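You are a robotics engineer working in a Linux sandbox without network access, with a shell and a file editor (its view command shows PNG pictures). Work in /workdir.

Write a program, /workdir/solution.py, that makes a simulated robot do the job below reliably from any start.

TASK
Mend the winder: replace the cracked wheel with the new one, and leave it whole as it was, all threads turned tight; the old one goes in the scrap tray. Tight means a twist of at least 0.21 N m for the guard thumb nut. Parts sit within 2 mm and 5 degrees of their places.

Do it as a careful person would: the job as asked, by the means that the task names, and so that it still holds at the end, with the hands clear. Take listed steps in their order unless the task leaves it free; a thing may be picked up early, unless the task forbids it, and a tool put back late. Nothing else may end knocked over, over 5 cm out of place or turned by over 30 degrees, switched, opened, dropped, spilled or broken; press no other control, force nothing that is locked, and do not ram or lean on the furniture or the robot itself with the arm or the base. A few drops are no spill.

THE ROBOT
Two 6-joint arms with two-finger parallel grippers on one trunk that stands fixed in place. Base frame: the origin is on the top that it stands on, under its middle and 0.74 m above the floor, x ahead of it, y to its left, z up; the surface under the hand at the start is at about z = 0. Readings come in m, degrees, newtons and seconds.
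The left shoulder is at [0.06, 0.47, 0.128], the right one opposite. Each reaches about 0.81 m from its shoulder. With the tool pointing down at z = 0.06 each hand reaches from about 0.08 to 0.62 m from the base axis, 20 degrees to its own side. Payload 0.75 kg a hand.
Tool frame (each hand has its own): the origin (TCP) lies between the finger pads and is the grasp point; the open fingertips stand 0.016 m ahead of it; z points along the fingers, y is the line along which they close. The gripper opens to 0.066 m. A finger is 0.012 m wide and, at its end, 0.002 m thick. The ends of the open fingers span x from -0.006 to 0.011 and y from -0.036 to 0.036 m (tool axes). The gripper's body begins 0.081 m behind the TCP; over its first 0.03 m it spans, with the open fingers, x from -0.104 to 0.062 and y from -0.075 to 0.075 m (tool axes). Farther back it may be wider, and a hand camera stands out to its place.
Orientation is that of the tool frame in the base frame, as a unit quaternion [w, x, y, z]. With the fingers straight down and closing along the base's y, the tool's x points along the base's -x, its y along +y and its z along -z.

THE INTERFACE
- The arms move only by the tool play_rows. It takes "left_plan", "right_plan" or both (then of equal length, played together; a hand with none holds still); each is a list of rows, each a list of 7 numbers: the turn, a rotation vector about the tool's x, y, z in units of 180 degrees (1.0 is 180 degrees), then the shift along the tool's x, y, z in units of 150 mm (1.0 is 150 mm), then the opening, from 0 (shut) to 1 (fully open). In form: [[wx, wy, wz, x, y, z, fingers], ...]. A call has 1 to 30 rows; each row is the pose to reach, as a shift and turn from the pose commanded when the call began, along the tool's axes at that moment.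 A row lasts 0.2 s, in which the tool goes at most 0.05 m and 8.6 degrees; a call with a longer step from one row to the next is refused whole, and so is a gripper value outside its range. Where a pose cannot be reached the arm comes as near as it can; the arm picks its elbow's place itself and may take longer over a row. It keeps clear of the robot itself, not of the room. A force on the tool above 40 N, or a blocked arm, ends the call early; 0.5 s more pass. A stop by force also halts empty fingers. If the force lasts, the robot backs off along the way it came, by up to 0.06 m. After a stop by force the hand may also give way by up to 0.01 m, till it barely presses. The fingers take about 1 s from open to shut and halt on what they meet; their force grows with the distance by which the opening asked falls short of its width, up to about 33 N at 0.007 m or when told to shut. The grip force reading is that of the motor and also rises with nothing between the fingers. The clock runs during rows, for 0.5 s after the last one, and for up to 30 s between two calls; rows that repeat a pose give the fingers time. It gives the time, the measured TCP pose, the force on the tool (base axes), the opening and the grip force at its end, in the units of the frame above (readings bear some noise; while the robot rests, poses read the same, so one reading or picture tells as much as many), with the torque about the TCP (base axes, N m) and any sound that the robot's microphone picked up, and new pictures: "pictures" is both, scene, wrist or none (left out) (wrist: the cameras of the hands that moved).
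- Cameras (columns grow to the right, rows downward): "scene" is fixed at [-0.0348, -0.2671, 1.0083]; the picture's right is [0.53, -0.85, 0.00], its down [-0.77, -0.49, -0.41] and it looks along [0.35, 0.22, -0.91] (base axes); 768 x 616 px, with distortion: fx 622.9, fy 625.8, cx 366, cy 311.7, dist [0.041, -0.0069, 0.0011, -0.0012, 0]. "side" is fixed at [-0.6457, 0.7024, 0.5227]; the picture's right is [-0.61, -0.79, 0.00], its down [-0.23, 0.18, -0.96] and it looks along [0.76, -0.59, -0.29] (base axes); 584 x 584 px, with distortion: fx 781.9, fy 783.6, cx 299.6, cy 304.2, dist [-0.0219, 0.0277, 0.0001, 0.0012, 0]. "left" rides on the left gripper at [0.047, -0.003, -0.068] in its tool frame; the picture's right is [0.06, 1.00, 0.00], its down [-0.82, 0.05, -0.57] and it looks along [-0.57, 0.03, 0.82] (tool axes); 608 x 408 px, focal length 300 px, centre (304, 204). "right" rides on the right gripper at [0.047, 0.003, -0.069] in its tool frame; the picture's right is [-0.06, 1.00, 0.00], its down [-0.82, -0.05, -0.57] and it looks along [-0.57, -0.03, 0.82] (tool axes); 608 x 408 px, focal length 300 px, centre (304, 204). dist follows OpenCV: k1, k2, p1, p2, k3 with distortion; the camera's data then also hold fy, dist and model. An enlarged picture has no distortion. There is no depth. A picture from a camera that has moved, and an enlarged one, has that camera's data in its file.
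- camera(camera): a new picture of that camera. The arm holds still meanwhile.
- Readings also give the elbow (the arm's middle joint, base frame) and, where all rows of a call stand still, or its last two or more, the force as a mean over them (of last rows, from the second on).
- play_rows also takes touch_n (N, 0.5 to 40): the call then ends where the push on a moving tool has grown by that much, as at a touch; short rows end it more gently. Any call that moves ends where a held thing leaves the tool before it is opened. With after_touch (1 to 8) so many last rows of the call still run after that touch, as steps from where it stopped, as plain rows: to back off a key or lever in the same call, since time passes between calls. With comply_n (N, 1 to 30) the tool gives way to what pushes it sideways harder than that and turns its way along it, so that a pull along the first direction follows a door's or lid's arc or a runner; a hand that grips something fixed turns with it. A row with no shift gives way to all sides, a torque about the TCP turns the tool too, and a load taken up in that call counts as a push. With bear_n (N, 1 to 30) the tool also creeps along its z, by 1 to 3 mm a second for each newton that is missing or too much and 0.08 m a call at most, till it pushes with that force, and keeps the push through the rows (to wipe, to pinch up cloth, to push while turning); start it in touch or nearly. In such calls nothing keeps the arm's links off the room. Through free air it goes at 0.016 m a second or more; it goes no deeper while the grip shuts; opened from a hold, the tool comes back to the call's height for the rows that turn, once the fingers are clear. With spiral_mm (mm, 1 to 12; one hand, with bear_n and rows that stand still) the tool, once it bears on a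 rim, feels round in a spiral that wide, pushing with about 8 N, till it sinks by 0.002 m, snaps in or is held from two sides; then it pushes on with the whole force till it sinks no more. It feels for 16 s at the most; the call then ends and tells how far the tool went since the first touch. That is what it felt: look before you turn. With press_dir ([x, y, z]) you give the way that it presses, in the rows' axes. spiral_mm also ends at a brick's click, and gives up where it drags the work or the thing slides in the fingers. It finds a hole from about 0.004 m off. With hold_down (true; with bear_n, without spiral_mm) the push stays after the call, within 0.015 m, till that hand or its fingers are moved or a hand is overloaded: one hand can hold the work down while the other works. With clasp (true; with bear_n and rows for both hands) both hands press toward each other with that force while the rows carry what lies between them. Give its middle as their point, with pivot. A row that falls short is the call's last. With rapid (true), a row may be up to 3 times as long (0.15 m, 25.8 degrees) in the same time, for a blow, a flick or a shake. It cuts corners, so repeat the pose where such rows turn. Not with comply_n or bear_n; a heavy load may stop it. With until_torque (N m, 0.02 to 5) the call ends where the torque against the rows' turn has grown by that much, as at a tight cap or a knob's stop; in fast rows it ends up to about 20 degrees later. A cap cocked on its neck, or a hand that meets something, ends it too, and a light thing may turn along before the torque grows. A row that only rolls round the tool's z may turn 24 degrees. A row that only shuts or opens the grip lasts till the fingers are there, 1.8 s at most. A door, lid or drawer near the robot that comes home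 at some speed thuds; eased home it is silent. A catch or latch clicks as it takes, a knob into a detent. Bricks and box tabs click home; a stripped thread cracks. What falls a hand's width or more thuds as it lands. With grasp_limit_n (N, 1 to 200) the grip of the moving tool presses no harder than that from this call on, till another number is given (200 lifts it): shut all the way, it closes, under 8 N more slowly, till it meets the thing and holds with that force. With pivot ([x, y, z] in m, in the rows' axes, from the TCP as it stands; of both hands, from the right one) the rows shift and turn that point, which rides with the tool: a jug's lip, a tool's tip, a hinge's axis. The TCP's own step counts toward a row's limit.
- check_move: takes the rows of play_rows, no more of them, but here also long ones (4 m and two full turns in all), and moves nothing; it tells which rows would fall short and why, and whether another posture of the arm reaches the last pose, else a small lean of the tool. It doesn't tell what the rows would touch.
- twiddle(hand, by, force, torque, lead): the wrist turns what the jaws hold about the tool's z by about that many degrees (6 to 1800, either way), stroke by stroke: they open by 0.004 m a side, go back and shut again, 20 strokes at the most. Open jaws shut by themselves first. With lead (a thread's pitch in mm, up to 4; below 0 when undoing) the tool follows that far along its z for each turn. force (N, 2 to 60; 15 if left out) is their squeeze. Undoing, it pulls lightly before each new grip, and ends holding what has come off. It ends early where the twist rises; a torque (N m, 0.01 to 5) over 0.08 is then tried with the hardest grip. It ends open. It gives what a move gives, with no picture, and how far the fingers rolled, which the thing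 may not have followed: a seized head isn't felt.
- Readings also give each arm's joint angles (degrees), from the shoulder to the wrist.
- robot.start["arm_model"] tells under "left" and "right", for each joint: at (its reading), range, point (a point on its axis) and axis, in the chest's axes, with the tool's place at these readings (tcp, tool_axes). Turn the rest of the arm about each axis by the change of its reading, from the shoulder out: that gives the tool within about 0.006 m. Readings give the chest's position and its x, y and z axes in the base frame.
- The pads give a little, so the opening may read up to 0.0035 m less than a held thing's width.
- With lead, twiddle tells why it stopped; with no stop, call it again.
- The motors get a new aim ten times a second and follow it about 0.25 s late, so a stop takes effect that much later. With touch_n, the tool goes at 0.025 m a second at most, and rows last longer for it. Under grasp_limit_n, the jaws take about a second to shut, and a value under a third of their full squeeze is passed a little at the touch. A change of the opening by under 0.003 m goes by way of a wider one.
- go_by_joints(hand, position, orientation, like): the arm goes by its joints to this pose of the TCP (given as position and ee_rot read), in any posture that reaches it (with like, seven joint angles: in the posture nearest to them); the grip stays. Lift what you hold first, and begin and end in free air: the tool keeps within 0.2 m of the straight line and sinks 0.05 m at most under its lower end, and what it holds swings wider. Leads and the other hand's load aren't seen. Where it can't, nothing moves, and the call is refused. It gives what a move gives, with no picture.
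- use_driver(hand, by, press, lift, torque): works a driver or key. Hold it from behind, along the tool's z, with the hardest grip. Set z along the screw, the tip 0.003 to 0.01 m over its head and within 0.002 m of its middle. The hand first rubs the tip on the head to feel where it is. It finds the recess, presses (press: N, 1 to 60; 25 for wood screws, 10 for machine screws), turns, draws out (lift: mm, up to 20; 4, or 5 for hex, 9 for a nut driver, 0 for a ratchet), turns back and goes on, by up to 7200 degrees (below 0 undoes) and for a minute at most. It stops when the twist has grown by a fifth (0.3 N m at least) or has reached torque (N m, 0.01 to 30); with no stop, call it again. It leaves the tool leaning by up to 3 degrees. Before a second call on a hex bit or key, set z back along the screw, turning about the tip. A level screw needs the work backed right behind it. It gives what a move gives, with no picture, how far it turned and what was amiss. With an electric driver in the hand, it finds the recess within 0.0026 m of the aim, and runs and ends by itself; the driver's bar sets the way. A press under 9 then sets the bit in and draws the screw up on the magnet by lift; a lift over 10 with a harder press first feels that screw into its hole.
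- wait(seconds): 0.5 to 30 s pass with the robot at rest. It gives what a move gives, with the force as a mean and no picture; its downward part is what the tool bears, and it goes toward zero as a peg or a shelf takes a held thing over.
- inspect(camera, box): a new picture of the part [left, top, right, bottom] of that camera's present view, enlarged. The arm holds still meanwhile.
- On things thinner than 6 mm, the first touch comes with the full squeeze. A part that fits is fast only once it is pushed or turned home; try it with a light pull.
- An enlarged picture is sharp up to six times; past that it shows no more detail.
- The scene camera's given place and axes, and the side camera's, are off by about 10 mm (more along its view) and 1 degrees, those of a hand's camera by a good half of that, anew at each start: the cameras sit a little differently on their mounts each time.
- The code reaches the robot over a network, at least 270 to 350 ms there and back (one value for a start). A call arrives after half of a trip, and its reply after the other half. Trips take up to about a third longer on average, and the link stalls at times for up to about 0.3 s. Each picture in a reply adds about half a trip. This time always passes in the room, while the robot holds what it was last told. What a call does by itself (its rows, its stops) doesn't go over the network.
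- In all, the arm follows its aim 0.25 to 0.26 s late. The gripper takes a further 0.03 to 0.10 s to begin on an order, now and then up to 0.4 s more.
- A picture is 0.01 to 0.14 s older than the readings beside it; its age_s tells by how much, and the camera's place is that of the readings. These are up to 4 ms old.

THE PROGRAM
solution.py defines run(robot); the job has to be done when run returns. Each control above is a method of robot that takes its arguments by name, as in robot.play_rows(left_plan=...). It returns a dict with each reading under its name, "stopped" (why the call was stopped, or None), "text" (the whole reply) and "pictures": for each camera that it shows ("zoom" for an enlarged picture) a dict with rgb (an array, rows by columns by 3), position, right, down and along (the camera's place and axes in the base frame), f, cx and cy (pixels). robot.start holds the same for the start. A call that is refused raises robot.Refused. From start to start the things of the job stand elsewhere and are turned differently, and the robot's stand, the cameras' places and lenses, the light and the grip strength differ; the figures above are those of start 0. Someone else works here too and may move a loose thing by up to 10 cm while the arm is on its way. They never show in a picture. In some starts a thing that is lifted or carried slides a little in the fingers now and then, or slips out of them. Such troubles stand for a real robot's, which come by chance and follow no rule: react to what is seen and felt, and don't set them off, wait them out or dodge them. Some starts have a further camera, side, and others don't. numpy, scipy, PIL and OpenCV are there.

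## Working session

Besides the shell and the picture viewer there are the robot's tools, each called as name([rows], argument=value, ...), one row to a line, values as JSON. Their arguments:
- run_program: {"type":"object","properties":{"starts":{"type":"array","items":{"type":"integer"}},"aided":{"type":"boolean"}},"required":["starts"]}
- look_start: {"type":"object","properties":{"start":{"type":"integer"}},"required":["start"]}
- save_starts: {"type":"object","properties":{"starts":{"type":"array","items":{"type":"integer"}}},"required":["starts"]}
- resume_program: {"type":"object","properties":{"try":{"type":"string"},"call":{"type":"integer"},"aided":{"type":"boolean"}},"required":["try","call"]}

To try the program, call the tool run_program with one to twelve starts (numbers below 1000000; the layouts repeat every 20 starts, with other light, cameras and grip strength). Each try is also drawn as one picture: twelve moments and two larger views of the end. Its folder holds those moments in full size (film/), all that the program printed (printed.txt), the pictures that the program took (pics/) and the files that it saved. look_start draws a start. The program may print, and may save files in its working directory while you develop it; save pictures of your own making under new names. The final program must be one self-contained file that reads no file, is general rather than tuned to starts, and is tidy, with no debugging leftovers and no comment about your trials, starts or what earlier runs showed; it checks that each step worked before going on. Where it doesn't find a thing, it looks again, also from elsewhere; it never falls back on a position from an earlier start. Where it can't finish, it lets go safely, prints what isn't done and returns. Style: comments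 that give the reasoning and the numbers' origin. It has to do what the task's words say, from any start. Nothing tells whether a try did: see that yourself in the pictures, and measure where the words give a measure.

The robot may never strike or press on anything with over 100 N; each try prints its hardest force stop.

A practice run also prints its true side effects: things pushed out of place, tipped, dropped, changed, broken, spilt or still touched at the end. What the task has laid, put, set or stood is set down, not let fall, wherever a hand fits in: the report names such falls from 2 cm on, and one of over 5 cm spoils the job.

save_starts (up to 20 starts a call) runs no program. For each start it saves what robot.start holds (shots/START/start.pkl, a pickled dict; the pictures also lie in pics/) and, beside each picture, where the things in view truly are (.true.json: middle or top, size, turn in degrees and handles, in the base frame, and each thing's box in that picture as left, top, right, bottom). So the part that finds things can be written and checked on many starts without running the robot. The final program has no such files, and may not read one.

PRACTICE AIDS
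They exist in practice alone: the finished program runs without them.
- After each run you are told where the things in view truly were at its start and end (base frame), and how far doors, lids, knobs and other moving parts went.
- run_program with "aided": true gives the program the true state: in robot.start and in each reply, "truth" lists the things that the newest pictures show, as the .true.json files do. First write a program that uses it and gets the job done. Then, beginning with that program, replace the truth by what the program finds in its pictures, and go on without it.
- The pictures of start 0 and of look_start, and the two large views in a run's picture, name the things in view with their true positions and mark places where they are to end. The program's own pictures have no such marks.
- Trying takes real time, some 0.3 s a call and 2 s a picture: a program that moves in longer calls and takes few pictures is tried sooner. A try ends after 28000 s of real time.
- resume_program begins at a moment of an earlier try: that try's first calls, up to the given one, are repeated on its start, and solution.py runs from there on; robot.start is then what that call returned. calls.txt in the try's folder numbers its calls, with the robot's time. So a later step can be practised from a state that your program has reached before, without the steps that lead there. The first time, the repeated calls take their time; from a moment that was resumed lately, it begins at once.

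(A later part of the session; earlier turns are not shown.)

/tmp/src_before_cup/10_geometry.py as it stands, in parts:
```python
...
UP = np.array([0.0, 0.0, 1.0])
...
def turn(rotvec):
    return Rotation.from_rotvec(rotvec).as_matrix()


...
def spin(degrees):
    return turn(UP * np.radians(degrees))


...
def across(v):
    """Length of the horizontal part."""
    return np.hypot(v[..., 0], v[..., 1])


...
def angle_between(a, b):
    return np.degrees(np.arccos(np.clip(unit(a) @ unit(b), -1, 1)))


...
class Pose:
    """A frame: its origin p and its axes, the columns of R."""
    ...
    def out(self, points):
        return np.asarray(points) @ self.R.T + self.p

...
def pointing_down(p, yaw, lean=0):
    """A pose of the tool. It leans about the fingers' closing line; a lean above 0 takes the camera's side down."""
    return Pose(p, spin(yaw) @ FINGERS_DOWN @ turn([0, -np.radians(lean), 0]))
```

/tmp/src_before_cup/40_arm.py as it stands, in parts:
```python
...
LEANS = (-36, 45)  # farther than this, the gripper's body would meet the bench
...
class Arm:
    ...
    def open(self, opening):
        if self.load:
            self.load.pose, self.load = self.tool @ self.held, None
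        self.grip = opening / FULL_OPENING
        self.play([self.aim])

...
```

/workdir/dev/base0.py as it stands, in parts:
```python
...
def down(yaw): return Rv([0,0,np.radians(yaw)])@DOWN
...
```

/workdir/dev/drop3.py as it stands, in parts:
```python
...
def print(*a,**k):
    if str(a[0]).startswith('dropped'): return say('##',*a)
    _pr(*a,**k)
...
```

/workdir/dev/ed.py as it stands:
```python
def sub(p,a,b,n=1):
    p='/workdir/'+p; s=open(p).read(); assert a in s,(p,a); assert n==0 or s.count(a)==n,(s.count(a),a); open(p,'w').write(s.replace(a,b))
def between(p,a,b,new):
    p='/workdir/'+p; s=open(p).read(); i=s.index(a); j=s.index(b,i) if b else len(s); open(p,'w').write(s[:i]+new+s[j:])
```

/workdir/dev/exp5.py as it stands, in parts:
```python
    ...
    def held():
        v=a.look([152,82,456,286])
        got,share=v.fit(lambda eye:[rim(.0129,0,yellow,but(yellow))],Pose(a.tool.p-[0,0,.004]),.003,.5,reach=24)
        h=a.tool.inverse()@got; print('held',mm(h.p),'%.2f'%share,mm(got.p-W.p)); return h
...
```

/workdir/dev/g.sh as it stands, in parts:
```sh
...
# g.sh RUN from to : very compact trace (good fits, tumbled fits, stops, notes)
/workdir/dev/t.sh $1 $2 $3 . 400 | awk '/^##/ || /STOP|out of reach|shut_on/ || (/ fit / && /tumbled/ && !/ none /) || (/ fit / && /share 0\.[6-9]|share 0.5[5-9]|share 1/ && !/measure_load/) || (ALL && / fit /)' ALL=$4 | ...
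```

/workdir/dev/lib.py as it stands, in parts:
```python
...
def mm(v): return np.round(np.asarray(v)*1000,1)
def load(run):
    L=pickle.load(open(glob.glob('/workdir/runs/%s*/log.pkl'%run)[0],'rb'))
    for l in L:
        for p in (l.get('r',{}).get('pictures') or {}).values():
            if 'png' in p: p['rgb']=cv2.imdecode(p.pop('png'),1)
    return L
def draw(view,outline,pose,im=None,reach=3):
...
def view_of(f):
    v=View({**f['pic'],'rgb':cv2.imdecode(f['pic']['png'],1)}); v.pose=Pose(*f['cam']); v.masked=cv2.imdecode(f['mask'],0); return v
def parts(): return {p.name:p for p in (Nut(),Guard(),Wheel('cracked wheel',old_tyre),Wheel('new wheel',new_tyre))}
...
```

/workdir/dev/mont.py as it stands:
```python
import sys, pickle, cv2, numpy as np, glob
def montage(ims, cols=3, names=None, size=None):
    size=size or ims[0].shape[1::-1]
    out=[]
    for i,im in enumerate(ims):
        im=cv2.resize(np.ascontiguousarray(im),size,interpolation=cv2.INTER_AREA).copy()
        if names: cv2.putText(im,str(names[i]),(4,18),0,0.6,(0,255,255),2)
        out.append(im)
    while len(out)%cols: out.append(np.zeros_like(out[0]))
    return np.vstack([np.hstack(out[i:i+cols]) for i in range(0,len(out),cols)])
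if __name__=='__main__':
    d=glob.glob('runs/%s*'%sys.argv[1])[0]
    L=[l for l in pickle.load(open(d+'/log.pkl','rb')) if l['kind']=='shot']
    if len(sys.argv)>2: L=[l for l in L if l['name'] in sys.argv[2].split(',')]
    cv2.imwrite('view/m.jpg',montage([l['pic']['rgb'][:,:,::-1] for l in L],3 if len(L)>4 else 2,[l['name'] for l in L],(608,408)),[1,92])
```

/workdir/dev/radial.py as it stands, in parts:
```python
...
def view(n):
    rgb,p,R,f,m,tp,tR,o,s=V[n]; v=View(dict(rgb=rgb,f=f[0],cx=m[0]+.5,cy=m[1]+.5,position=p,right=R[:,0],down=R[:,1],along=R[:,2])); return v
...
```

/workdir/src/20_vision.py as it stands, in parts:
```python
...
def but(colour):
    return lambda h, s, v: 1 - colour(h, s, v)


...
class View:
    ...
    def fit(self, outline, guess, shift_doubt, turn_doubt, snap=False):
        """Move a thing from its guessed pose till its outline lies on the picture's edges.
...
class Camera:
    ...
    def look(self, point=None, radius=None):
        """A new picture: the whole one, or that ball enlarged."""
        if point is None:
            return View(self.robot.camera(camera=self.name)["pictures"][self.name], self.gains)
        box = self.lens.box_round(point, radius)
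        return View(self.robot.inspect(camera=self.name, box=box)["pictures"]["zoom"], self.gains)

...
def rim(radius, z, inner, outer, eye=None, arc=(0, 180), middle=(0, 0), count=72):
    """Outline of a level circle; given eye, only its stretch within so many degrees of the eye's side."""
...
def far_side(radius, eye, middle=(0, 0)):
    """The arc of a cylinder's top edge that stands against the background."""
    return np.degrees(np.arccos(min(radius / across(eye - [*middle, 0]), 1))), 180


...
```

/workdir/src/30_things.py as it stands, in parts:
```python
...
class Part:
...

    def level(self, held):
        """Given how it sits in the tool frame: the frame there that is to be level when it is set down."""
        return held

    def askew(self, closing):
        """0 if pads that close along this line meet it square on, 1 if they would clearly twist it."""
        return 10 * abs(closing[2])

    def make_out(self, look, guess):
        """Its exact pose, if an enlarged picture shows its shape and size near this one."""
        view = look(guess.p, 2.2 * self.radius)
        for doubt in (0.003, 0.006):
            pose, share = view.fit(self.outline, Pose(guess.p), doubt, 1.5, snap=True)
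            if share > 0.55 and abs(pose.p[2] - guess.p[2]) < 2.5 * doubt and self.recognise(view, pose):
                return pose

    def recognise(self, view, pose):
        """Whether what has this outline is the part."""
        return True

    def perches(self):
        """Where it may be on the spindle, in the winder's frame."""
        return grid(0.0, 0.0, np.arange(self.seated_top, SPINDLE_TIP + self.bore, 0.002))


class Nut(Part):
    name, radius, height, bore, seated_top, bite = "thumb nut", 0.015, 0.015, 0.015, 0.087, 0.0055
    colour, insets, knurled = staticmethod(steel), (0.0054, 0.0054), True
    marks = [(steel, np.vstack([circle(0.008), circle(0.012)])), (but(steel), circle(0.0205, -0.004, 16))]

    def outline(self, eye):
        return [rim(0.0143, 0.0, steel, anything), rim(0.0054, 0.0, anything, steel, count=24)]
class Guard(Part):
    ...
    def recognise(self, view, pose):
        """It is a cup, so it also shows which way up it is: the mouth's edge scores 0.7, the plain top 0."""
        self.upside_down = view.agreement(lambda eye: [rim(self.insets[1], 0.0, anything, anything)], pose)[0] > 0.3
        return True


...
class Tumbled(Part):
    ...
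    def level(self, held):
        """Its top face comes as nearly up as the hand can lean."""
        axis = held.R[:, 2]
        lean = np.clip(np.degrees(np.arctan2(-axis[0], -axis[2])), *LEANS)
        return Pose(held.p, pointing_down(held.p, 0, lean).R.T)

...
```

```bash
cd /workdir && ls dev && cat dev/build.sh dev/ed.py dev/v3.py dev/tilt.py dev/drop3.py dev/hooks.py 2>/dev/null | head -330
```

```text
ba.py
base0.py
build.sh
calib.py
cast.py
diff.py
drop.py
drop2.py
drop3.py
ed.py
exp1.py
exp2.py
exp3.py
exp4.py
exp5.py
exp6.py
exp7.py
exp8.py
exp9.py
exp_common.py
exp_res.py
f.sh
fing.py
fing2.py
flat2.py
flatset.py
g.sh
geo0.py
geo1.py
he.py
held2.py
heldstats.py
hooks.py
leaf.py
leaf2.py
leaf3.py
leaf4.py
lib.py
mast.py
mont.py
moved.py
pics.py
radial.py
refit.py
replay.py
rimpics.py
scene0.py
show_starts.py
showfit.py
slip.py
starts.py
t.sh
tilt.py
top.py
tum0.py
tum1.py
tum2.py
tum3.py
tum4.py
tum5.py
tum5show.py
tumset.pkl
tumset.py
txt.py
v1.py
v2.py
v3.py
v3t.py
v8.pkl
vis0.py
#!/bin/bash
# usage: build.sh            final program;  build.sh dev [RUN CALL]   with hooks (and replay)
cd /workdir; cat src/*.py > solution.py
if [ -n "$1" ]; then
  if [ -n "$2" ]; then echo "REPLAY=('$2',$3)" >> solution.py; else echo "REPLAY=None" >> solution.py; fi
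  cat dev/hooks.py >> solution.py
fi
python3 -m py_compile solution.py
def sub(p,a,b,n=1):
    p='/workdir/'+p; s=open(p).read(); assert a in s,(p,a); assert n==0 or s.count(a)==n,(s.count(a),a); open(p,'w').write(s.replace(a,b))
def between(p,a,b,new):
    p='/workdir/'+p; s=open(p).read(); i=s.index(a); j=s.index(b,i) if b else len(s); open(p,'w').write(s[:i]+new+s[j:])
import lib; from lib import *
import os
MODE=os.environ.get('MODE','ab')
def g_outline(self, eye):
    near = far_side(self.radius, eye)[0]
    return ([rim(self.radius, -0.0005, red, but(red), eye, (near, 180), count=90)]
            + [rim(self.radius, -0.0005, red, anything, eye, (0, near), count=90)] * ('a' in MODE)
            + [rim(self.radius, -0.0255, anything, but(red), eye, (0, near - 15), count=60)] * ('b' in MODE))
def make_out(self, look, guess):
    view = look(guess.p, 2.2 * self.radius)
    found=[]
    for doubt in (0.003, 0.006):
        pose, share = view.fit(self.outline, Pose(guess.p), doubt, 1.5, snap=True)
        found.append((share,pose))
        if share>0.8: break
    else:
        for yaw in range(0,360,60):
            pose=Pose(guess.p, spin(yaw) @ turn([0, 0.5, 0]))
            for doubt in (0.008,0.004):
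                pose,share=view.fit(self.outline,pose,doubt,15)
            found.append((share-0.15,pose))
    share,pose=max(found,key=lambda x:x[0]); self.share=share
    if share>0.45 and self.recognise(view,pose): return pose
from v3 import *
import v3,sys,time
from multiprocessing import Pool
PP=parts(); U=[s for s in pickle.load(open('/tmp/tum5.pkl','rb')) if s['label']=='tum' and not 60<s['tilt']<120]
Guard.outline=g_outline
def one(a):
    s,doubts,n=a; v=view_of(s); P=PP[s['part']]; g=s['g']+UP*P.height/2; found=[]
    for yaw in np.arange(n)*360/n:
        pose=Pose(g, spin(yaw) @ turn([0, 0.5, 0]))
        for doubt in doubts: pose,share=v.fit(P.outline,pose,doubt,15)
        found.append((share,pose))
    share,pose=max(found,key=lambda x:x[0])
    return share,abs(angle_between(pose.R[:,2],UP)-min(s['tilt'],180-s['tilt'])),np.linalg.norm(pose.out([0,0,-P.height/2])-s['true'])
if __name__=='__main__':
  for mode,doubts,n in (('b',(0.008,0.004),6),('b',(0.02,0.008,0.003),6),('ab',(0.02,0.008,0.003),6),('',(0.02,0.008,0.003),6)):
    v3.MODE=mode
    with Pool(2) as p: R=np.array(p.map(one,[(s,doubts,n) for s in U],4))
    for k in ('guard','cracked'):
        for w in ('see','find_part'):
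            X=R[[s['part'].startswith(k) and s['where'].startswith(w) for s in U]]
            if len(X): print(repr(mode),doubts,k,w,len(X),'share',np.percentile(X[:,0],[10,50]).round(2),'tilt ok %.2f'%np.mean(X[:,1]<11),'pos ok %.2f'%np.mean(X[:,2]<0.008))

# practice only: let the guard and the wheels fall in the middle of real carries
RNG=np.random.default_rng(int(time.time()*1e6)%2**31); QUOTA={'guard':3,'cracked wheel':1,'new wheel':2,'thumb nut':0}; FELL=[]; LEFT={}
def tell(part):
    for cam in ('scene',JOB.arm.side):
        SPY.camera(camera=cam); t=SPY.truth.get(TRUE[part.name])
        if t['n']>=SPY.n: break
    c=mm(np.array(t['centre'])-SPY.spindle).round().astype(int); say('## fell',part.name,c,t['tilt'],t['yaw'])
    return '%d %s %s t%d%s'%(SPY.n,part.name.split()[0],c,t['tilt'],'' if t['n']>=SPY.n else ' stale')
def play(self,aims,_p=Arm.play,**o):
    part=self.load; w=where()
    if part and type(part) is not Tumbled and QUOTA[part.name] and len(aims)>2 and not o and (w.endswith('rise>go') or w.endswith('travel>go')):
        left=LEFT.setdefault(part.name,int(RNG.integers(4,26)))
        if left<len(aims) or left<40 and 'slip_on' in w and RNG.random()<0.5:
            k=min(left,len(aims)-1); del LEFT[part.name]; QUOTA[part.name]-=1; self.load=None
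            if k>1: _p(self,aims[:k-1])
            self.grip=min((2*part.radius+0.005)/FULL_OPENING,1); _p(self,aims[max(k-1,0):k+2]); SPY.wait(seconds=1.5)
            _print(tell(part)); raise Mishap('dropped')
        LEFT[part.name]=max(left-len(aims),1)
    return _p(self,aims,**o)
Arm.play=play
_pr=print
def print(*a,**k):
    if str(a[0]).startswith('dropped'): return say('##',*a)
    _pr(*a,**k)
_steps=Job.steps
Job.steps=lambda self:_steps(self)[:-2]


# ======================= development hooks =======================
import pickle, time, glob, traceback, sys
np.set_printoptions(precision=4, suppress=True, linewidth=220)
LOG=[]; TRACE=open('trace.txt','w'); FITS=[]
def mm(v): return np.round(np.asarray(v)*1000,1)
def say(*a): print(*a,file=TRACE,flush=True)
_print=print
def print(*a,**k):
    if 'file' in k: return _print(*a,**k)
    say('##',*a)
    if not str(a[0]).startswith('done'): _print(*a)
def pack(r):
    r=dict(r); r['pictures']={k:{**{a:b for a,b in p.items() if a!='rgb'},'png':cv2.imencode('.png',p['rgb'])[1]} for k,p in (r.get('pictures') or {}).items()}
    return r
def unpack(r):
    r=dict(r); r['pictures']={k:{**p,'rgb':cv2.imdecode(p['png'],1)} for k,p in r['pictures'].items()}
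    return r
def where():
    names=[f.name for f in traceback.extract_stack() if f.name not in ('<module>','<lambda>','run','_run','call','where','wrapped','play','<listcomp>','fit') and f.filename==__file__]
    return '>'.join(names[-3:])
class Spy:
    def __init__(s,robot):
        s._r=robot; s.start=robot.start; s.Refused=robot.Refused; s.n=0; s.truth={}; s.queue=[]
        if REPLAY:
            old=pickle.load(open(glob.glob('/workdir/runs/%s*/log.pkl'%REPLAY[0])[0],'rb'))
            s.start=unpack(old[0]['r']); s.queue=old[1:REPLAY[1]+1]
        LOG.append(dict(n=0,call='start',r=pack(s.start))); s.keep(s.start)
    def keep(s,r):
        for t in r.get('truth') or []:
            if 'centre' in t: s.truth[t['name']]={**t,'n':s.n}
    def __getattr__(s,name):
        def call(**kw):
            if s.queue:
                l=s.queue.pop(0); assert l['call']==name,('replay differs',l['n'],l['call'],name); r=unpack(l['r'])
            else: r=getattr(s._r,name)(**kw)
            s.n+=1; s.keep(r); LOG.append(dict(n=s.n,call=name,kw=kw,r=pack(r),where=where()))
            if name=='play_rows':
                a=[a for a in JOB.arms if a.side+'_plan' in kw][0]; sd=a.side; W=JOB.bench.winder
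                p=np.array(r[sd+'_position'])+a.shift_error-(W.p if W else 0)
                more=[l for l in r['text'].split('\n') if l and not l.startswith(('left_','right_','left joints','right joints','chest','time','stopped'))]
                say('%4d %s %5.0f %s'%(s.n,sd[0],r['time'],where()),len(kw[sd+'_plan']),'p',*mm(p),'lag',*mm(a.aim.p-a.read.p).round().astype(int),'F',*r[sd+'_force'],'M',r[sd+'_moment'][2],'o',round(r[sd+'_opening']*1000,1),(r['stopped'] or '')[:150],*more)
                for m in more:
                    if 'leant' in m or 'reach' in m: _print(s.n,m[:120])
            if name=='check_move' and 'short' in r['text']: say('%4d    check %s'%(s.n,where()),re.sub(r'(\d+, )+',lambda m:m[0].split()[0]+'..',r['text'])[:140])
            return r
        return call
TRUE={'thumb nut':'guard thumb nut','guard':'wheel guard','cracked wheel':'cracked wheel','new wheel':'new wheel'}
def truth_of(part):
    t=SPY.truth.get(TRUE[part.name]); 
    if not t or t['n']<SPY.n-1 or SPY.spindle is None: return None
    return np.array(t['centre'])+UP*part.height/2-SPY.spindle, t.get('tilt')
_fit=View.fit
def fit(self,outline,guess,sd,td,snap=False):
    pose,share=_fit(self,outline,guess,sd,td,snap)
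    part=[p for p in JOB.bench.parts if p.outline==outline]; kind=part[0].name if part else outline.__name__; more=''
    if part and JOB.bench.winder:
        inhand=where().endswith('measure_load'); P=JOB.arm.tool@pose if inhand else pose; t=truth_of(part[0])
        more='at %s tilt %.1f'%(mm(P.p-JOB.bench.winder.p),angle_between(P.R[:,2],UP))+(' ERR %s truetilt %s'%(mm(P.p-JOB.bench.winder.p-t[0]),t[1]) if t else '')+(' held %s'%mm(pose.p) if inhand else '')
    say('%4d    fit %s %s share %.2f moved %s %s'%(SPY.n,where(),kind,share,mm(pose.p-guess.p),np.round(np.degrees(rotvec_of(pose.R@guess.R.T)),1)),more)
    FITS.append(dict(n=SPY.n,kind=kind,where=where(),cam=(self.pose.p,self.pose.R),guess=(guess.p,guess.R),got=(pose.p,pose.R),share=share,sd=sd,td=td,snap=snap,mask=cv2.imencode('.png',self.masked)[1],truth=part and truth_of(part[0]),W=JOB.bench.winder and (JOB.bench.winder.p,JOB.bench.winder.R),tool=JOB.arm and (JOB.arm.tool.p,JOB.arm.tool.R),opening=JOB.arm and JOB.arm.opening))
    return pose,share
View.fit=fit
_mo=Tumbled.make_out
def make_out(self,look,guess):
    V=[]; S=[]
    def lk(*a): V.append(look(*a)); return V[-1]
    pose=_mo(self,lk,guess); t=SPY.truth.get(TRUE[self.name]); v=V[0]; P=pose or guess
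    true=t and np.array(t['centre'])-SPY.spindle+JOB.bench.winder.p
    say('%4d    fit %s tumbled %s'%(SPY.n,where(),self.name),'%.2f'%v.agreement(self.outline,pose)[0] if pose else 'none','at',mm(P.p-JOB.bench.winder.p).round(),'t%.0f y%.0f'%(angle_between(P.R[:,2],UP),bearing(P.R[:,2])%180),*(('ERR',mm(P.p-true).round(),'true',t['tilt'],(t['yaw']+90)%180) if t else ()))
    FITS.append(dict(n=SPY.n,kind='tumbled '+self.name,where=where(),cam=(v.pose.p,v.pose.R),guess=(guess.p,guess.R),got=(P.p,P.R),share=float(bool(pose)),mask=cv2.imencode('.png',v.masked)[1],truth=t and (true,t['tilt'],t['yaw']),W=(JOB.bench.winder.p,JOB.bench.winder.R)))
    return pose
Tumbled.make_out=make_out
_cand=View.candidates
def candidates(self,*a,**k):
    c=_cand(self,*a,**k); say('%4d    scan %s'%(SPY.n,where()),[round(float(s),2) for _,s in c][:6]); return c
View.candidates=candidates
_init=Job.__init__
def init(self,robot):
    global JOB; JOB=self; _init(self,robot)
Job.__init__=init
_run=run
def run(robot):
    global SPY
    SPY=Spy(robot); g=SPY.truth.get('wheel guard'); SPY.spindle=at_height(g['centre'],0) if g else None; t=time.time()
    try: _run(SPY)
    except Exception: _print(traceback.format_exc()[-900:]); say(traceback.format_exc())
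    finally:
        pickle.dump(LOG,open('log.pkl','wb')); pickle.dump(FITS,open('fits.pkl','wb')); _print('real s',round(time.time()-t))
```

```bash
cd /workdir && cat dev/lib.py dev/flat2.py dev/flatset.py dev/tum4.py dev/tum5.py; ls -la /tmp/*.pkl; diff /tmp/src_before_cup/30_things.py src/30_things.py | head -120
```

```text
import glob, pickle, cv2, numpy as np
for _f in sorted(glob.glob('/workdir/src/*.py')): exec(compile(open(_f).read(),_f,'exec'))
np.set_printoptions(precision=4, suppress=True, linewidth=220)
from mont import montage
def mm(v): return np.round(np.asarray(v)*1000,1)
def load(run):
    L=pickle.load(open(glob.glob('/workdir/runs/%s*/log.pkl'%run)[0],'rb'))
    for l in L:
        for p in (l.get('r',{}).get('pictures') or {}).values():
            if 'png' in p: p['rgb']=cv2.imdecode(p.pop('png'),1)
    return L
def draw(view,outline,pose,im=None,reach=3):
    if im is None:
        im=view.rgb[:,:,::-1].astype(np.uint8).copy()
        cv2.drawContours(im,cv2.findContours(view.masked,cv2.RETR_LIST,cv2.CHAIN_APPROX_SIMPLE)[0],-1,(255,128,0),1)
    for p,t,n,a,b in outline(pose.into(view.pose.p)):
        if not len(p): continue
        e,nn,seen,found=view.edges(pose.out(p),t@pose.R.T,n@pose.R.T,a,b,reach)
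        uv=view.project(pose.out(p))
        for u,ee,s,f in zip(uv,e,seen,found):
            if s: cv2.circle(im,(int(round(u[0])),int(round(u[1]))),1,(0,255,0) if f and np.linalg.norm(u-ee)<1.2 else (255,0,255),-1)
    return im
def fits(run):
    d=sorted(glob.glob('/workdir/runs/%s*'%run))[0]
    L={l['n']:l for l in pickle.load(open(d+'/log.pkl','rb'))}
    for f in pickle.load(open(d+'/fits.pkl','rb')):
        f['pic']=list(L[f['n']]['r']['pictures'].values())[0]; f['run']=d.split('/')[-1]
        yield f
def view_of(f):
    v=View({**f['pic'],'rgb':cv2.imdecode(f['pic']['png'],1)}); v.pose=Pose(*f['cam']); v.masked=cv2.imdecode(f['mask'],0); return v
def parts(): return {p.name:p for p in (Nut(),Guard(),Wheel('cracked wheel',old_tyre),Wheel('new wheel',new_tyre))}
def outline_of(f): return Tumbled(parts()[f['kind'][8:]]).outline if f['kind'].startswith('tumbled') else parts()[f['kind']].outline if f['kind'] in parts() else fingers_outline(f['opening']) if f['kind']=='<lambda>' else globals()[f['kind']]
from v3 import *
from multiprocessing import Pool
import sys
PP=parts(); pos,neg=pickle.load(open('/tmp/flatset.pkl','rb'))
if 'new' in sys.argv: Guard.outline=g_outline
def one(f):
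    v=view_of(f); P=PP[f['kind']]; pose,share=v.fit(P.outline,Pose(f['guess'][0]),0.003,1.5,snap=True)
    return share,pose.p-f['W'][0]-f['truth'][0],np.linalg.norm(v.pose.p-pose.p),P.recognise(v,pose) and not P.upside_down
if __name__=='__main__':
  for k in sys.argv[1].split(','):
    F=[f for f in pos if f['kind'].startswith(k)][::2]
    with Pool(2) as p: R=p.map(one,F,8)
    for name,sel in (('close',lambda r:r[2]<0.12),('hover',lambda r:0.12<=r[2]<0.5),('scene',lambda r:r[2]>=0.5)):
        X=[r for r in R if sel(r)]; e=np.array([r[1] for r in X if r[0]>0.5])
        print(k,name,len(X),'share',np.percentile([r[0] for r in X],[0,2,10,50]).round(2),'xy',mm(np.percentile(across(e),[50,90,100])),'z',mm(np.percentile(e[:,2],[0,10,50,90,100])),'unrec',sum(not r[3] for r in X))
# collects fits of flat parts (not in hand) that lie near the truth, plus wrong candidates
from lib import *
PP=parts(); pos=[]; neg=[]
for d in sorted(glob.glob('/workdir/runs/0*')):
    r=d.split('/')[-1]
    if r<'016' or r.startswith('020'): continue
    try: FF=list(fits(r))
    except Exception: continue
    seen=set()
    for f in FF:
        if f['kind'] not in PP or f['n'] in seen or f['where'].endswith('measure_load'): continue
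        seen.add(f['n']); t=f['truth']
        if not t: continue
        e=f['guess'][0]-f['W'][0]-t[0]
        flat=t[1] is not None and (t[1]<6 or t[1]>174 and f['kind']!='guard')
        if flat and np.linalg.norm(e[:2])<0.008 and abs(e[2])<0.008: pos.append(f)
        elif np.linalg.norm(e[:2])>0.05: neg.append(f)
pickle.dump((pos,neg),open('/tmp/flatset.pkl','wb'))
for k in PP:
    p=[f['share'] for f in pos if f['kind']==k]; n=[f['share'] for f in neg if f['kind']==k]
    print(k,len(p),np.percentile(p,[0,1,5,25,50]),'neg',len(n),np.percentile(n,[50,90,99,100]))
from tum2 import *
from multiprocessing import Pool
def one(s):
    v=view_of(s); t=time.time(); pose=sh.make_out(lambda *a:v,Pose(s['guess'][0]))
    if not pose: return None
    ax=[spin(s['yaw'])@turn([0,np.radians(k*s['tilt']),0])@UP for k in (1,-1)]
    return pose,min(min(angle_between(a,pose.R[:,2]),angle_between(-a,pose.R[:,2])) for a in ax),time.time()-t
if __name__=='__main__':
    seen=set(); U=[]
    for s in S:
        key=(s['run'],tuple(np.round(s['guess'][0]/0.004)),tuple(np.round(s['cam'][0]/0.01)))
        if key not in seen and s['label'] in('tum','no') and (s['label']!='no' or across(s['guess'][0]-[0.2,0,0])<0.3): seen.add(key); U.append(s)
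    with Pool(2) as p: R=p.map(one,U,4)
    P=[(s,r) for s,r in zip(U,R) if s['label']=='tum']
    print('missed',[(s['run'][-3:],s['n']) for s,r in P if not r],'of',len(P))
    print(' '.join('%s:%d %.0f/%s'%(s['run'][-3:],s['n'],r[1],mm(r[0].p-s['true']).round().astype(int).tolist()) for s,r in P if r and (r[1]>12 or abs(r[0].p-s['true']).max()>0.005)).replace(', ',','))
    print('false',sum(bool(r) for s,r in zip(U,R) if s['label']=='no'),'of',len(U)-len(P),'time',np.mean([r[2] for r in R if r]))
from lib import *
from multiprocessing import Pool
import time,os,sys
PP=parts()
if len(sys.argv)>1: exec(open("dev/"+sys.argv[1]+".py").read())
if not os.path.exists('/tmp/tum5.pkl'):
    S=[]
    for d in sorted(glob.glob('/workdir/runs/0*')):
        r=d.split('/')[-1]
        if r<'028' or not os.path.exists(d+'/fits.pkl'): continue
        seen=set()
        for f in fits(r):
            k=f['kind'].replace('tumbled ','')
            if k not in PP or k=='thumb nut' or f['n'] in seen or f['where'].endswith('measure_load') or not f['truth']: continue
            seen.add(f['n']); t=f['truth']; tum=f['kind']!=k
            true=t[0] if tum else t[0]+f['W'][0]-UP*PP[k].height/2
            g=f['guess'][0]-(0 if tum else UP*PP[k].height/2); off=np.linalg.norm(g-true)
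            if off<0.025 and 10<t[1]<170: S.append(dict(f,part=k,true=true,tilt=t[1],g=g,label='tum',zoomed=not tum))
            elif tum and off>0.07: S.append(dict(f,part=k,true=true,tilt=t[1],g=g,label='no',zoomed=False))
    U=[];seen=set()
    for s in S:
        key=(s['run'],s['part'],tuple(np.round(s['g']/0.008)),tuple(np.round(s['cam'][0]/0.02)),s['zoomed'])
        if key not in seen: seen.add(key); U.append(s)
    pickle.dump(U,open('/tmp/tum5.pkl','wb'))
U=pickle.load(open('/tmp/tum5b.pkl' if 'v3t' in sys.argv else '/tmp/tum5.pkl','rb'))
def one(s):
    v=view_of(s); t=time.time(); sh=Tumbled(PP[s['part']]); pose=sh.make_out(lambda *a:v,Pose(s['g']))
    return pose and (pose,getattr(sh,"share",0) or v.agreement(sh.outline,pose)[0],time.time()-t)
if __name__=='__main__':
    with Pool(2) as p: R=p.map(one,U,2)
    pickle.dump([r and ((r[0].p,r[0].R),r[1]) for r in R],open('/tmp/tum5res.pkl','wb'))
    for k in ('guard','cracked wheel','new wheel'):
        P=[(s,r) for s,r in zip(U,R) if s['label']=='tum' and s['part']==k]; bad=[]
        for s,r in P:
            if not r: bad.append('%s:%d none'%(s['run'][-3:],s['n'])); continue
            t=angle_between(r[0].R[:,2],UP); dt=abs(t-s['tilt']) if k=='guard' else abs(min(t,180-t)-min(s['tilt'],180-s['tilt']))
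            if dt>10 or abs(r[0].p-s['true']).max()>0.006: bad.append('%s:%d t%.0f/%d %s %.2f'%(s['run'][-3:],s['n'],t,s['tilt'],str(mm(r[0].p-s['true']).round().astype(int).tolist()).replace(' ',''),r[1]))
        print(k,len(P),'bad',len(bad),'; '.join(bad))
        N=[(s,r) for s,r in zip(U,R) if s['label']=='no' and s['part']==k]
        print('  false',['%s:%d %.2f'%(s['run'][-3:],s['n'],r[1]) for s,r in N if r],'of',len(N),' true scores',np.percentile([r[1] for s,r in P if r],[0,10,50]))
    print('time',np.mean([r[2] for r in R if r]))
-rw-r--r-- 1 agent agent 1577143190 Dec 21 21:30 /tmp/flatset.pkl
-rw-r--r-- 1 agent agent     105185 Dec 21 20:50 /tmp/held2.pkl
-rw-r--r-- 1 agent agent   71368623 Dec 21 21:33 /tmp/tum5.pkl
-rw-r--r-- 1 agent agent   57902372 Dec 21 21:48 /tmp/tum5b.pkl
-rw-r--r-- 1 agent agent      15210 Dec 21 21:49 /tmp/tum5res.pkl
78,81c78,81
<     inset = None  # the radius of the circle that shows on its face
<     bore = None   # how far the bore reaches down from the top face
<     bite = None   # how far the frame lies beyond the TCP in a grasp
<     upside_down = handled = False
---
>     insets = None  # the radii of the circles that show on its top and its bottom face
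>     bore = None    # how far the bore reaches down from the top face
>     bite = None    # how far the frame lies beyond the TCP in a grasp
>     knurled = upside_down = handled = False
114c114
<             if share > 0.55 and abs(pose.p[2] - guess.p[2]) < 2.5 * doubt and self.looks_right(view, pose):
---
>             if share > 0.55 and abs(pose.p[2] - guess.p[2]) < 2.5 * doubt and self.recognise(view, pose):
117c117,118
<     def looks_right(self, view, pose):
---
>     def recognise(self, view, pose):
>         """Whether what has this outline is the part."""
119a121,124
>     def perches(self):
>         """Where it may be on the spindle, in the winder's frame."""
>         return grid(0.0, 0.0, np.arange(self.seated_top, SPINDLE_TIP + self.bore, 0.002))
> 
123c128
<     colour, inset = staticmethod(steel), 0.0054
---
>     colour, insets, knurled = staticmethod(steel), (0.0054, 0.0054), True
131,132c136,137
<     name, radius, height, bore, seated_top, bite = "guard", 0.029, 0.026, 0.003, 0.072, 0.002
<     colour, inset = staticmethod(red), 0.0045
---
>     name, radius, height, bore, seated_top, bite = "guard", 0.029, 0.026, 0.003, 0.072, -0.003
>     colour, insets = staticmethod(red), (0.0045, 0.0254)
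136c141,147
<         return [rim(0.029, -0.0005, red, but(red), eye, far_side(0.029, eye) if across(eye) > 0.059 else (0, 180), count=90)]
---
>         arc = far_side(self.radius, eye) if across(eye) > 0.059 else (0, 180)  # its lip hides its skirt till then
>         return [rim(self.radius, -0.0005, red, but(red), eye, arc, count=90)]
> 
>     def recognise(self, view, pose):
>         """It is a cup, so it also shows which way up it is: the mouth's edge scores 0.7, the plain top 0."""
>         self.upside_down = view.agreement(lambda eye: [rim(self.insets[1], 0.0, anything, anything)], pose)[0] > 0.3
>         return True
141c152
<     inset = 0.0133
---
>     insets = (0.0133, 0.0133)
156,158c167,170
<     def looks_right(self, view, pose):
<         """The old tyre has gone grey: its brightness is 105 to 150, the new one's 35 to 55."""
<         return (view.colour_at(pose.out(circle(0.016))).max() > 75) == (self.tyre is old_tyre)
---
>     def recognise(self, view, pose):
>         """The old tyre has gone grey. From shade to full light its brightness is 60 to 170, the new one's 25 to 80."""
>         brightness = view.colour_at(pose.out(circle(0.016))).max()
>         return brightness > 50 if self.tyre is old_tyre else 0 < brightness < 92
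192a205,208
>     def perches(self):
>         """Only a cup can hang askew on the spindle; a ring slides on or falls off."""
>         return grid(*[np.linspace(-0.012, 0.012, 7)] * 2, [0.076] if self.part.bore < self.part.height else [])
> 
194,200c210,221
<         """The circle on the face that shows, and that face's edge or, from the side, the band and its knurling."""
<         either, sideways = (anything, anything), np.cross(UP, eye)
<         face = np.copysign(self.part.height / 2, eye[2])
<         inset = rim(self.part.inset, face, *either, count=12)
<         if across(eye) < 0.7 * abs(eye[2]):
<             return [inset, rim(self.radius - 0.0005, face, *either, count=60)]
<         ends = np.outer((0.85 * face, -0.85 * face), UP)  # its edges are chamfered
---
>         """The face that shows, and the band. A steel face mirrors the ground, and is seen only from the front."""
>         part, either, sideways = self.part, (anything, anything), np.cross(UP, eye)
>         face, inset = np.copysign(part.height / 2, eye[2]), part.insets[int(eye[2] < 0)]
>         circles = [rim(inset, face, *either, count=max(int(1500 * inset), 12)),
>                    rim(self.radius - 0.0005, face, *either, count=60)]
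>         if across(eye) < (0.7 * abs(eye[2]) if part.knurled else 1.2 * self.radius):
>             return circles
>         ends = np.outer((face - np.sign(face) * 0.0011, np.sign(face) * 0.0011 - face), UP)  # it is chamfered
>         flanks = [flank(*ends, self.radius, side, *either, eye, 12) for side in (sideways, -sideways)]
>         arcs = [rim(self.radius, z, *either, eye, (0, far_side(self.radius, eye)[0]), count=48) for z in ends[:, 2]]
>         if not part.knurled:
>             return flanks + (circles + arcs[1:] if abs(eye[2]) > part.height else arcs)
202,204c223
<         return ([inset] + [flank(*ends, self.radius, side, *either, eye, 12) for side in (sideways, -sideways)]
<                 + [rim(self.radius, z, *either, eye, (0, far_side(self.radius, eye)[0]), count=48) for z in ends[:, 2]]
<                 + [flank(*(0.6 * ends + rib), 0.0, sideways, *either, eye, 5) for rib in ribs])
---
>         return circles[:1] + flanks + arcs + [flank(*(0.6 * ends + rib), 0.0, sideways, *either, eye, 5) for rib in ribs]
208c227
<         view = look(guess.p, 0.1)
---
>         view, alike = look(guess.p, 0.1), self.part.insets[0] == self.part.insets[1]
224c243
<                       for yaw, tilt, _ in grid(range(0, 180, 10), range(40, 141, 25))],
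---
>                       for yaw, tilt, _ in grid(range(0, 180 if alike else 360, 10), range(15, 166, 25))],
231c250
<         # It scores 0.4 to 0.65, but 0.3 in the shade of the hand. Its faces look alike, so the guess says which is up.
---
>         # It scores 0.4 to 0.8, but 0.3 in the shade of the hand. Where its faces look alike, the guess says which is up.
233c252,253
<             return pose if pose.R[:, 2] @ guess.R[:, 2] > 0 else pose @ Pose(R=FINGERS_DOWN)
---
>             return max(pose, pose @ Pose(R=FINGERS_DOWN), key=lambda way: (
>                 view.agreement(self.outline, way)[0] + 0.02 * np.sign(way.R[:, 2] @ guess.R[:, 2])))
```

```bash
cd /workdir && cp -r src /tmp/src_before_lean && cat > /tmp/e4.py <<'EOF'
import sys; sys.path.insert(0,'/workdir/dev')
from ed import *
T='src/30_things.py'
between(T,'''    def level(self, held):
        """Given how it sits''','''    def recognise(self, view, pose):
        """Whether what has''','''    def level(self, held):
        """Given how it sits in the tool frame: the frame there that is to be level when it is set down."""
        lean = np.degrees(np.arctan2(-held.R[0, 2], -held.R[2, 2]))
        return held if LEANS[0] < lean < LEANS[1] else Pose(held.p, pointing_down(held.p, 0, np.clip(lean, *LEANS)).R.T)

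    def askew(self, closing):
        """0 if pads that close along this line meet it square on, 1 if they would clearly twist it."""
        return 10 * abs(closing[2]) + 20 * (closing @ self.pose.R[:, 2]) ** 2

    def fits(self, view, p):
        """Poses that it may have near p, each with how well it fits. Once handled, it may lean on something."""
        for doubt in (0.003, 0.006):
            pose, share = view.fit(self.outline, Pose(p), doubt, 1.5, snap=True)
            yield pose, share * (abs(pose.p[2] - p[2]) < 2.5 * doubt)
        for yaw in range(0, 360, 60) if self.handled and not self.knurled else ():
            pose = Pose(p, spin(yaw) @ turn([0, 0.5, 0]))
            for doubt in (0.02, 0.008, 0.003):
                pose, share = view.fit(self.outline, pose, doubt, 15)
            yield pose, share - 0.15  # with more freedom, anything fits better

    def make_out(self, look, guess):
        """Its exact pose, if an enlarged picture shows its shape and size near this one."""
        view, best, (fair, sure) = look(guess.p, 2.2 * self.radius), None, self.shares
        for pose, share in self.fits(view, guess.p):
            if share > fair and self.recognise(view, pose):
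                best, fair = pose, share
                if share > sure:
                    break
        return best

''')
sub(T,'''    knurled = upside_down = handled = False
''','''    shares = (0.45, 0.8)  # of its outline, with which it may be and surely is there; other things give up to 0.3
    knurled = upside_down = handled = False
''')
sub(T,'''    colour, insets, knurled = staticmethod(steel), (0.0054, 0.0054), True
''','''    colour, insets, shares, knurled = staticmethod(steel), (0.0054, 0.0054), (0.55, 0.55), True
''')
between(T,'''        arc = far_side(self.radius, eye) if across(eye)''','''    def recognise(self, view, pose):
        """It is a cup''','''        if across(eye) < 0.059:  # its lip hides its skirt till then
            return [rim(self.radius, -0.0005, red, but(red), count=90)]
        near = far_side(self.radius, eye)[0]
        return [rim(self.radius, -0.0005, red, but(red), eye, (near, 180), count=90),
                rim(self.radius, -0.0255, anything, but(red), eye, (0, near - 15), count=60)]

''')
EOF
python3 /tmp/e4.py && cat > dev/tilt2.py <<'EOF'
from lib import *
import sys,time
from multiprocessing import Pool
PP=parts(); U=[s for s in pickle.load(open('/tmp/tum5.pkl','rb')) if s['label']=='tum' and not 60<s['tilt']<120]
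for P in PP.values(): P.handled=True
if len(sys.argv)>1: exec(open(sys.argv[1]).read())
def one(s):
    v=view_of(s); P=PP[s['part']]; g=s['g']+UP*P.height/2; t=time.time()
    F=list(P.fits(v,g)); pose=P.make_out(lambda *a:v,Pose(g)); share=max(x for _,x in F)
    if not pose: return share,99,1,0,0
    return share,abs(angle_between(pose.R[:,2],UP)-min(s['tilt'],180-s['tilt'])),np.linalg.norm(pose.out([0,0,-P.height/2])-s['true']),P.upside_down!=(s['tilt']>90 and s['part']=='guard'),(time.time()-t)/2
if __name__=='__main__':
    with Pool(2) as p: R=np.array(p.map(one,U,4))
    for k in ('guard','cracked','new'):
        for w in ('see','find_part'):
            sel=[s['part'].startswith(k) and s['where'].startswith(w) for s in U]; X=R[sel]
            if len(X): print(k,w,len(X),'share',np.percentile(X[:,0],[10,50]).round(2),'found %.2f'%np.mean(X[:,1]<99),'tilt ok %.2f'%np.mean(X[:,1]<11),'pos ok %.2f'%np.mean(X[:,2]<0.008),'wrong side',X[:,3].sum(),'t %.1f'%X[:,4].max())
    print(' '.join('%s:%d %s t%d s%.2f dt%.0f e%.0f;'%(s['run'][-3:],s['n'],s['part'][0],s['tilt'],r[0],r[1],r[2]*1000) for s,r in zip(U,R) if r[1]>11 or r[2]>0.008)[:2500])
EOF
time python3 dev/tilt2.py 2>&1 | tail
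```

```text
guard see 26 share [0.55 0.81] found 0.92 tilt ok 0.77 pos ok 0.92 wrong side 0.0 t 0.7
guard find_part 61 share [0.39 0.79] found 0.85 tilt ok 0.79 pos ok 0.64 wrong side 0.0 t 0.7
cracked see 9 share [0.73 0.78] found 0.78 tilt ok 0.67 pos ok 0.67 wrong side 0.0 t 0.9
cracked find_part 4 share [0.54 0.73] found 1.00 tilt ok 1.00 pos ok 0.25 wrong side 0.0 t 1.0
175:136 g t25 s0.81 dt0 e11; 175:160 g t25 s0.83 dt0 e8; 175:254 g t25 s0.83 dt0 e9; 186:173 g t39 s0.66 dt38 e19; 186:177 g t39 s0.34 dt99 e1000; 186:178 g t39 s0.43 dt99 e1000; 186:279 g t39 s0.82 dt2 e33; 186:321 g t39 s0.36 dt99 e1000; 190:164 g t44 s0.63 dt6 e27; 190:176 g t44 s0.39 dt99 e1000; 190:230 g t44 s0.67 dt14 e2; 190:236 g t44 s0.36 dt99 e1000; 190:238 g t44 s0.34 dt99 e1000; 190:261 g t44 s0.69 dt16 e20; 190:281 g t44 s0.58 dt3 e9; 190:352 g t44 s0.43 dt99 e1000; 190:412 g t44 s0.64 dt18 e14; 190:416 g t44 s0.37 dt99 e1000; 190:419 g t44 s0.24 dt99 e1000; 190:431 g t44 s0.38 dt99 e1000; 190:504 g t44 s0.26 dt99 e1000; 190:518 g t44 s0.75 dt32 e2; 191:146 g t162 s0.74 dt22 e6; 191:151 g t162 s0.60 dt12 e5; 192:342 c t43 s0.78 dt99 e1000; 192:372 c t43 s0.72 dt99 e1000; 192:445 c t43 s0.72 dt2 e11; 192:465 c t43 s0.47 dt2 e11; 192:467 c t43 s0.74 dt0 e12; 192:543 c t43 s0.75 dt17 e27; 198:150 g t36 s0.69 dt0 e16; 198:151 g t36 s0.68 dt0 e13; 198:158 g t36 s0.85 dt1 e21; 198:174 g t36 s0.75 dt0 e9; 198:198 g t36 s0.88 dt32 e4;
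real	1m1.090s
user	1m51.398s
sys	0m6.646s
```

```bash
cd /workdir && cat > /tmp/s1.py <<'EOF'
import sys; sys.path.insert(0,'/workdir/dev')
from lib import *
PP=parts(); U=[s for s in pickle.load(open('/tmp/tum5.pkl','rb')) if s['label']=='tum']
for P in PP.values(): P.handled=True
want=[('186',173),('190',230),('190',518),('191',146),('198',198),('192',342),('192',372),('190',176)]
ims=[]
for r,n in want:
    s=[s for s in U if s['run'].endswith(r) and s['n']==n][0]; v=view_of(s); P=PP[s['part']]; g=s['g']+UP*P.height/2
    pose=max(P.fits(v,g),key=lambda x:x[1])[0]
    ims.append(draw(v,P.outline,pose))
ims=[cv2.resize(i,(456,306)) for i in ims]
cv2.imwrite('/workdir/view/m.jpg',np.vstack([np.hstack(ims[:4]),np.hstack(ims[4:])]))
EOF
python3 /tmp/s1.py 2>&1 | tail -3
```

```text
(no output)
```

View /workdir/view/m.jpg

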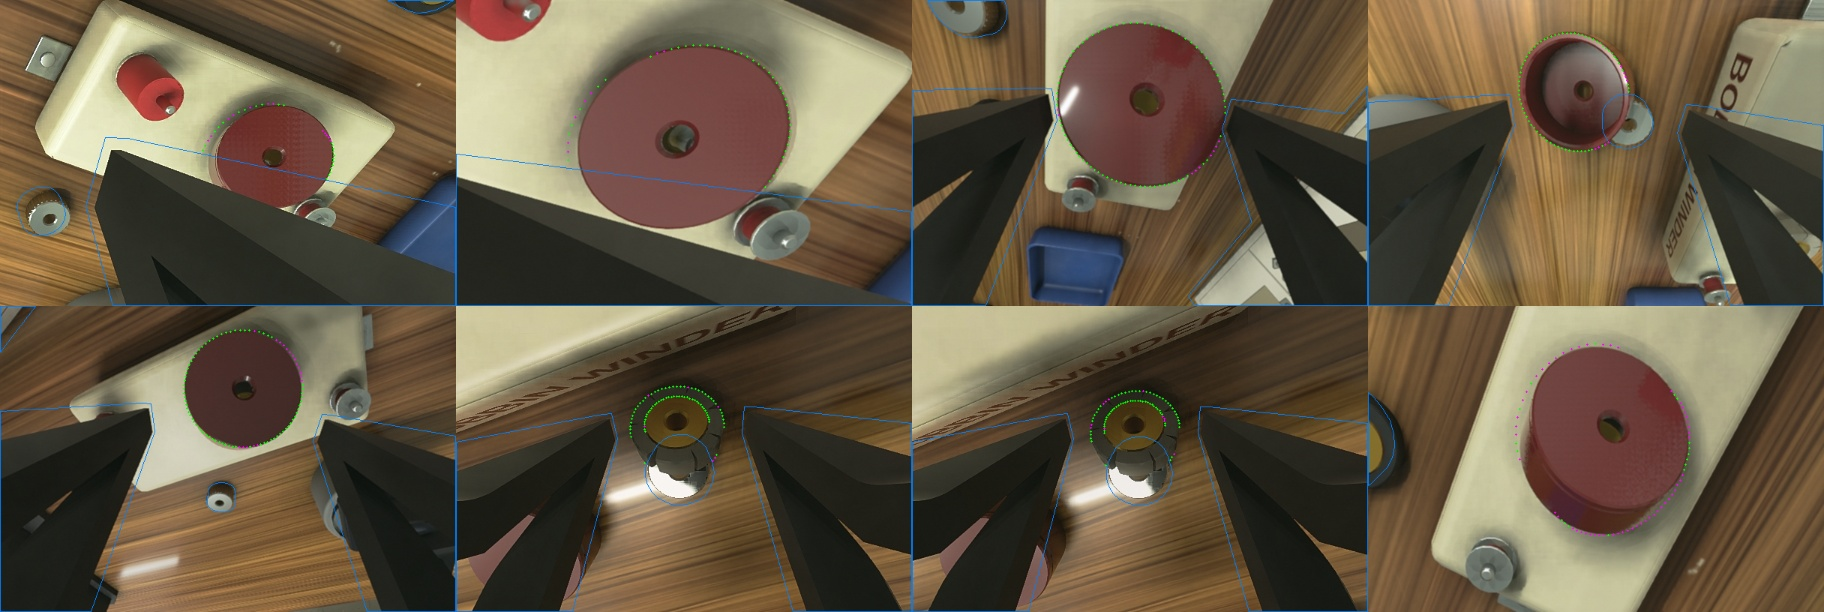

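```bash
cd /workdir && cat > dev/gout.py <<'EOF'
from lib import *
import sys,time
from multiprocessing import Pool
PP=parts(); U=[s for s in pickle.load(open('/tmp/tum5.pkl','rb')) if s['label']=='tum' and not 60<s['tilt']<120 and s['part']=='guard']
pos,neg=pickle.load(open('/tmp/flatset.pkl','rb')); F=[f for f in pos if f['kind']=='guard'][::3]; N=[f for f in neg if f['kind']=='guard'][::2][:80]; del pos,neg
P=PP['guard']; P.handled=True
def make(r,mode):
    def outline(self,eye):
        near=far_side(self.radius,eye)[0]
        # where the skirt's foot shows beyond the lip
        a=np.radians(np.arange(0,181)); foot=np.hypot(*( (np.c_[r*np.cos(a),r*np.sin(a)]-[across(eye),0])*eye[2]/(eye[2]+0.025)+[across(eye),0]).T)
        shows=(foot>self.radius+0.0003).sum() if eye[2]>0 else near
        if mode=='geo': return [rim(self.radius,-0.0005,red,but(red),eye,(near if shows else 0,180),count=90), rim(r,-0.0255,anything,but(red),eye,(0,shows-5),count=60)]
        if mode=='b': return [rim(self.radius,-0.0005,red,but(red),eye,(near,180),count=90), rim(r,-0.0255,anything,but(red),eye,(0,near-15),count=60)]
        if mode=='old': return [rim(self.radius,-0.0005,red,but(red),eye,(near,180) if across(eye)>0.059 else (0,180),count=90)]
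    return outline
def one(s):
    v=view_of(s); g=s['g']+UP*P.height/2; pose=P.make_out(lambda *a:v,Pose(g))
    if not pose: return 99,1
    return abs(angle_between(pose.R[:,2],UP)-min(s['tilt'],180-s['tilt'])),np.linalg.norm(pose.out([0,0,-P.height/2])-s['true'])
def flat(f):
    v=view_of(f); share=next(P.fits(v,f['guess'][0]))[1]; pose=P.make_out(lambda *a:v,Pose(f['guess'][0]))
    return share,pose and pose.p-f['W'][0]-f['truth'][0],np.linalg.norm(v.pose.p-f['guess'][0]),pose and angle_between(pose.R[:,2],UP)
def no(f):
    v=view_of(f); return max(x for _,x in P.fits(v,f['guess'][0]))
if __name__=='__main__':
  for r,mode in eval(sys.argv[1]):
    Guard.outline=make(r,mode)
    with Pool(2) as p: R=np.array(p.map(one,U,4)); Q=p.map(flat,F,8); X=p.map(no,N,4)
    print(r,mode,'tilted: found %.2f tilt ok %.2f pos ok %.2f'%((R[:,0]<99).mean(),(R[:,0]<11).mean(),(R[:,1]<0.008).mean()),'neg',len(X),np.percentile(X or [0],[50,90,100]).round(2))
    for name,sel in (('close',lambda r:r[2]<0.12),('hover',lambda r:0.12<=r[2]<0.5),('scene',lambda r:r[2]>=0.5)):
        X=[r for r in Q if sel(r)]; e=np.array([r[1] for r in X if r[1] is not None])
        if len(e): print('   ',name,len(X),len(e),'share',np.percentile([r[0] for r in X],[0,2,10,50]).round(2),'xy',mm(np.percentile(across(e),[50,90,100])),'z',mm(np.percentile(e[:,2],[0,10,50,90,100])),'tilted',sum((r[3] or 0)>6 for r in X))
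EOF
time python3 dev/gout.py "[(0.029,'old'),(0.029,'b'),(0.028,'b'),(0.028,'geo'),(0.027,'geo')]" 2>&1 | tail -22
```

```text
0.029 old tilted: found 0.92 tilt ok 0.79 pos ok 0.77 neg 36 [0.14 0.67 0.85]
    close 114 114 share [0.55 0.7  0.78 0.93] xy [0.4 2.3 4.1] z [-1.2 -0.3  0.2  0.7  2. ] tilted 0
    hover 68 68 share [0.71 0.75 0.79 0.92] xy [1.  2.8 5.4] z [-2.8 -1.5 -0.   0.8  1.9] tilted 0
    scene 9 9 share [0.53 0.53 0.54 0.75] xy [5.6 5.9 6.1] z [-7.6 -5.1 -1.2  2.6  5.1] tilted 4
0.029 b tilted: found 0.92 tilt ok 0.90 pos ok 0.77 neg 36 [0.2  0.52 0.82]
    close 114 114 share [0.48 0.75 0.82 0.94] xy [0.4 2.4 4.1] z [-1.2 -0.4  0.2  0.6  2.1] tilted 0
    hover 68 68 share [0.68 0.74 0.83 0.95] xy [0.9 2.8 5.4] z [-2.9 -1.2 -0.1  0.8  1.8] tilted 0
    scene 9 9 share [0.   0.08 0.41 0.72] xy [5.6 6.6 7.1] z [-12.9  -6.   -1.8  11.7  13.2] tilted 0
0.028 b tilted: found 0.93 tilt ok 0.84 pos ok 0.71 neg 36 [0.21 0.42 0.72]
    close 114 113 share [0.44 0.66 0.73 0.82] xy [0.6 2.6 5.6] z [-2.5 -0.2  0.4  1.4  2.5] tilted 1
    hover 68 68 share [0.56 0.66 0.74 0.87] xy [1.  2.8 5.4] z [-2.4 -1.   0.2  1.3  2.4] tilted 0
    scene 9 9 share [0.56 0.56 0.56 0.69] xy [5.7 8.  8.8] z [-11.   -8.7  -3.7   9.1  12.9] tilted 1
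0.028 geo tilted: found 0.89 tilt ok 0.80 pos ok 0.72 neg 36 [0.25 0.51 0.66]
    close 114 113 share [0.44 0.65 0.69 0.8 ] xy [0.7 2.6 4.6] z [-3.3 -0.1  0.5  1.6  2.5] tilted 1
    hover 68 68 share [0.54 0.66 0.74 0.86] xy [1.  2.8 5.5] z [-2.4 -0.7  0.2  1.3  2.3] tilted 0
    scene 9 9 share [0.54 0.54 0.57 0.66] xy [5.6 7.  8.2] z [-12.   -7.2  -2.3  13.9  15.5] tilted 1
0.027 geo tilted: found 0.80 tilt ok 0.68 pos ok 0.54 neg 36 [0.24 0.35 0.54]
    close 114 113 share [0.35 0.63 0.67 0.79] xy [0.6 3.1 4.2] z [-1.5 -0.5  0.2  2.5  3.4] tilted 0
    hover 68 68 share [0.6  0.64 0.75 0.86] xy [0.9 3.1 5.4] z [-4.1 -2.1 -0.2  0.9  2.8] tilted 0
    scene 9 9 share [0.   0.06 0.32 0.62] xy [4.9 6.5 6.9] z [-10.   -3.1  -0.1  12.9  20.3] tilted 1
real	6m28.019s
user	12m17.505s
sys	0m7.560s
```

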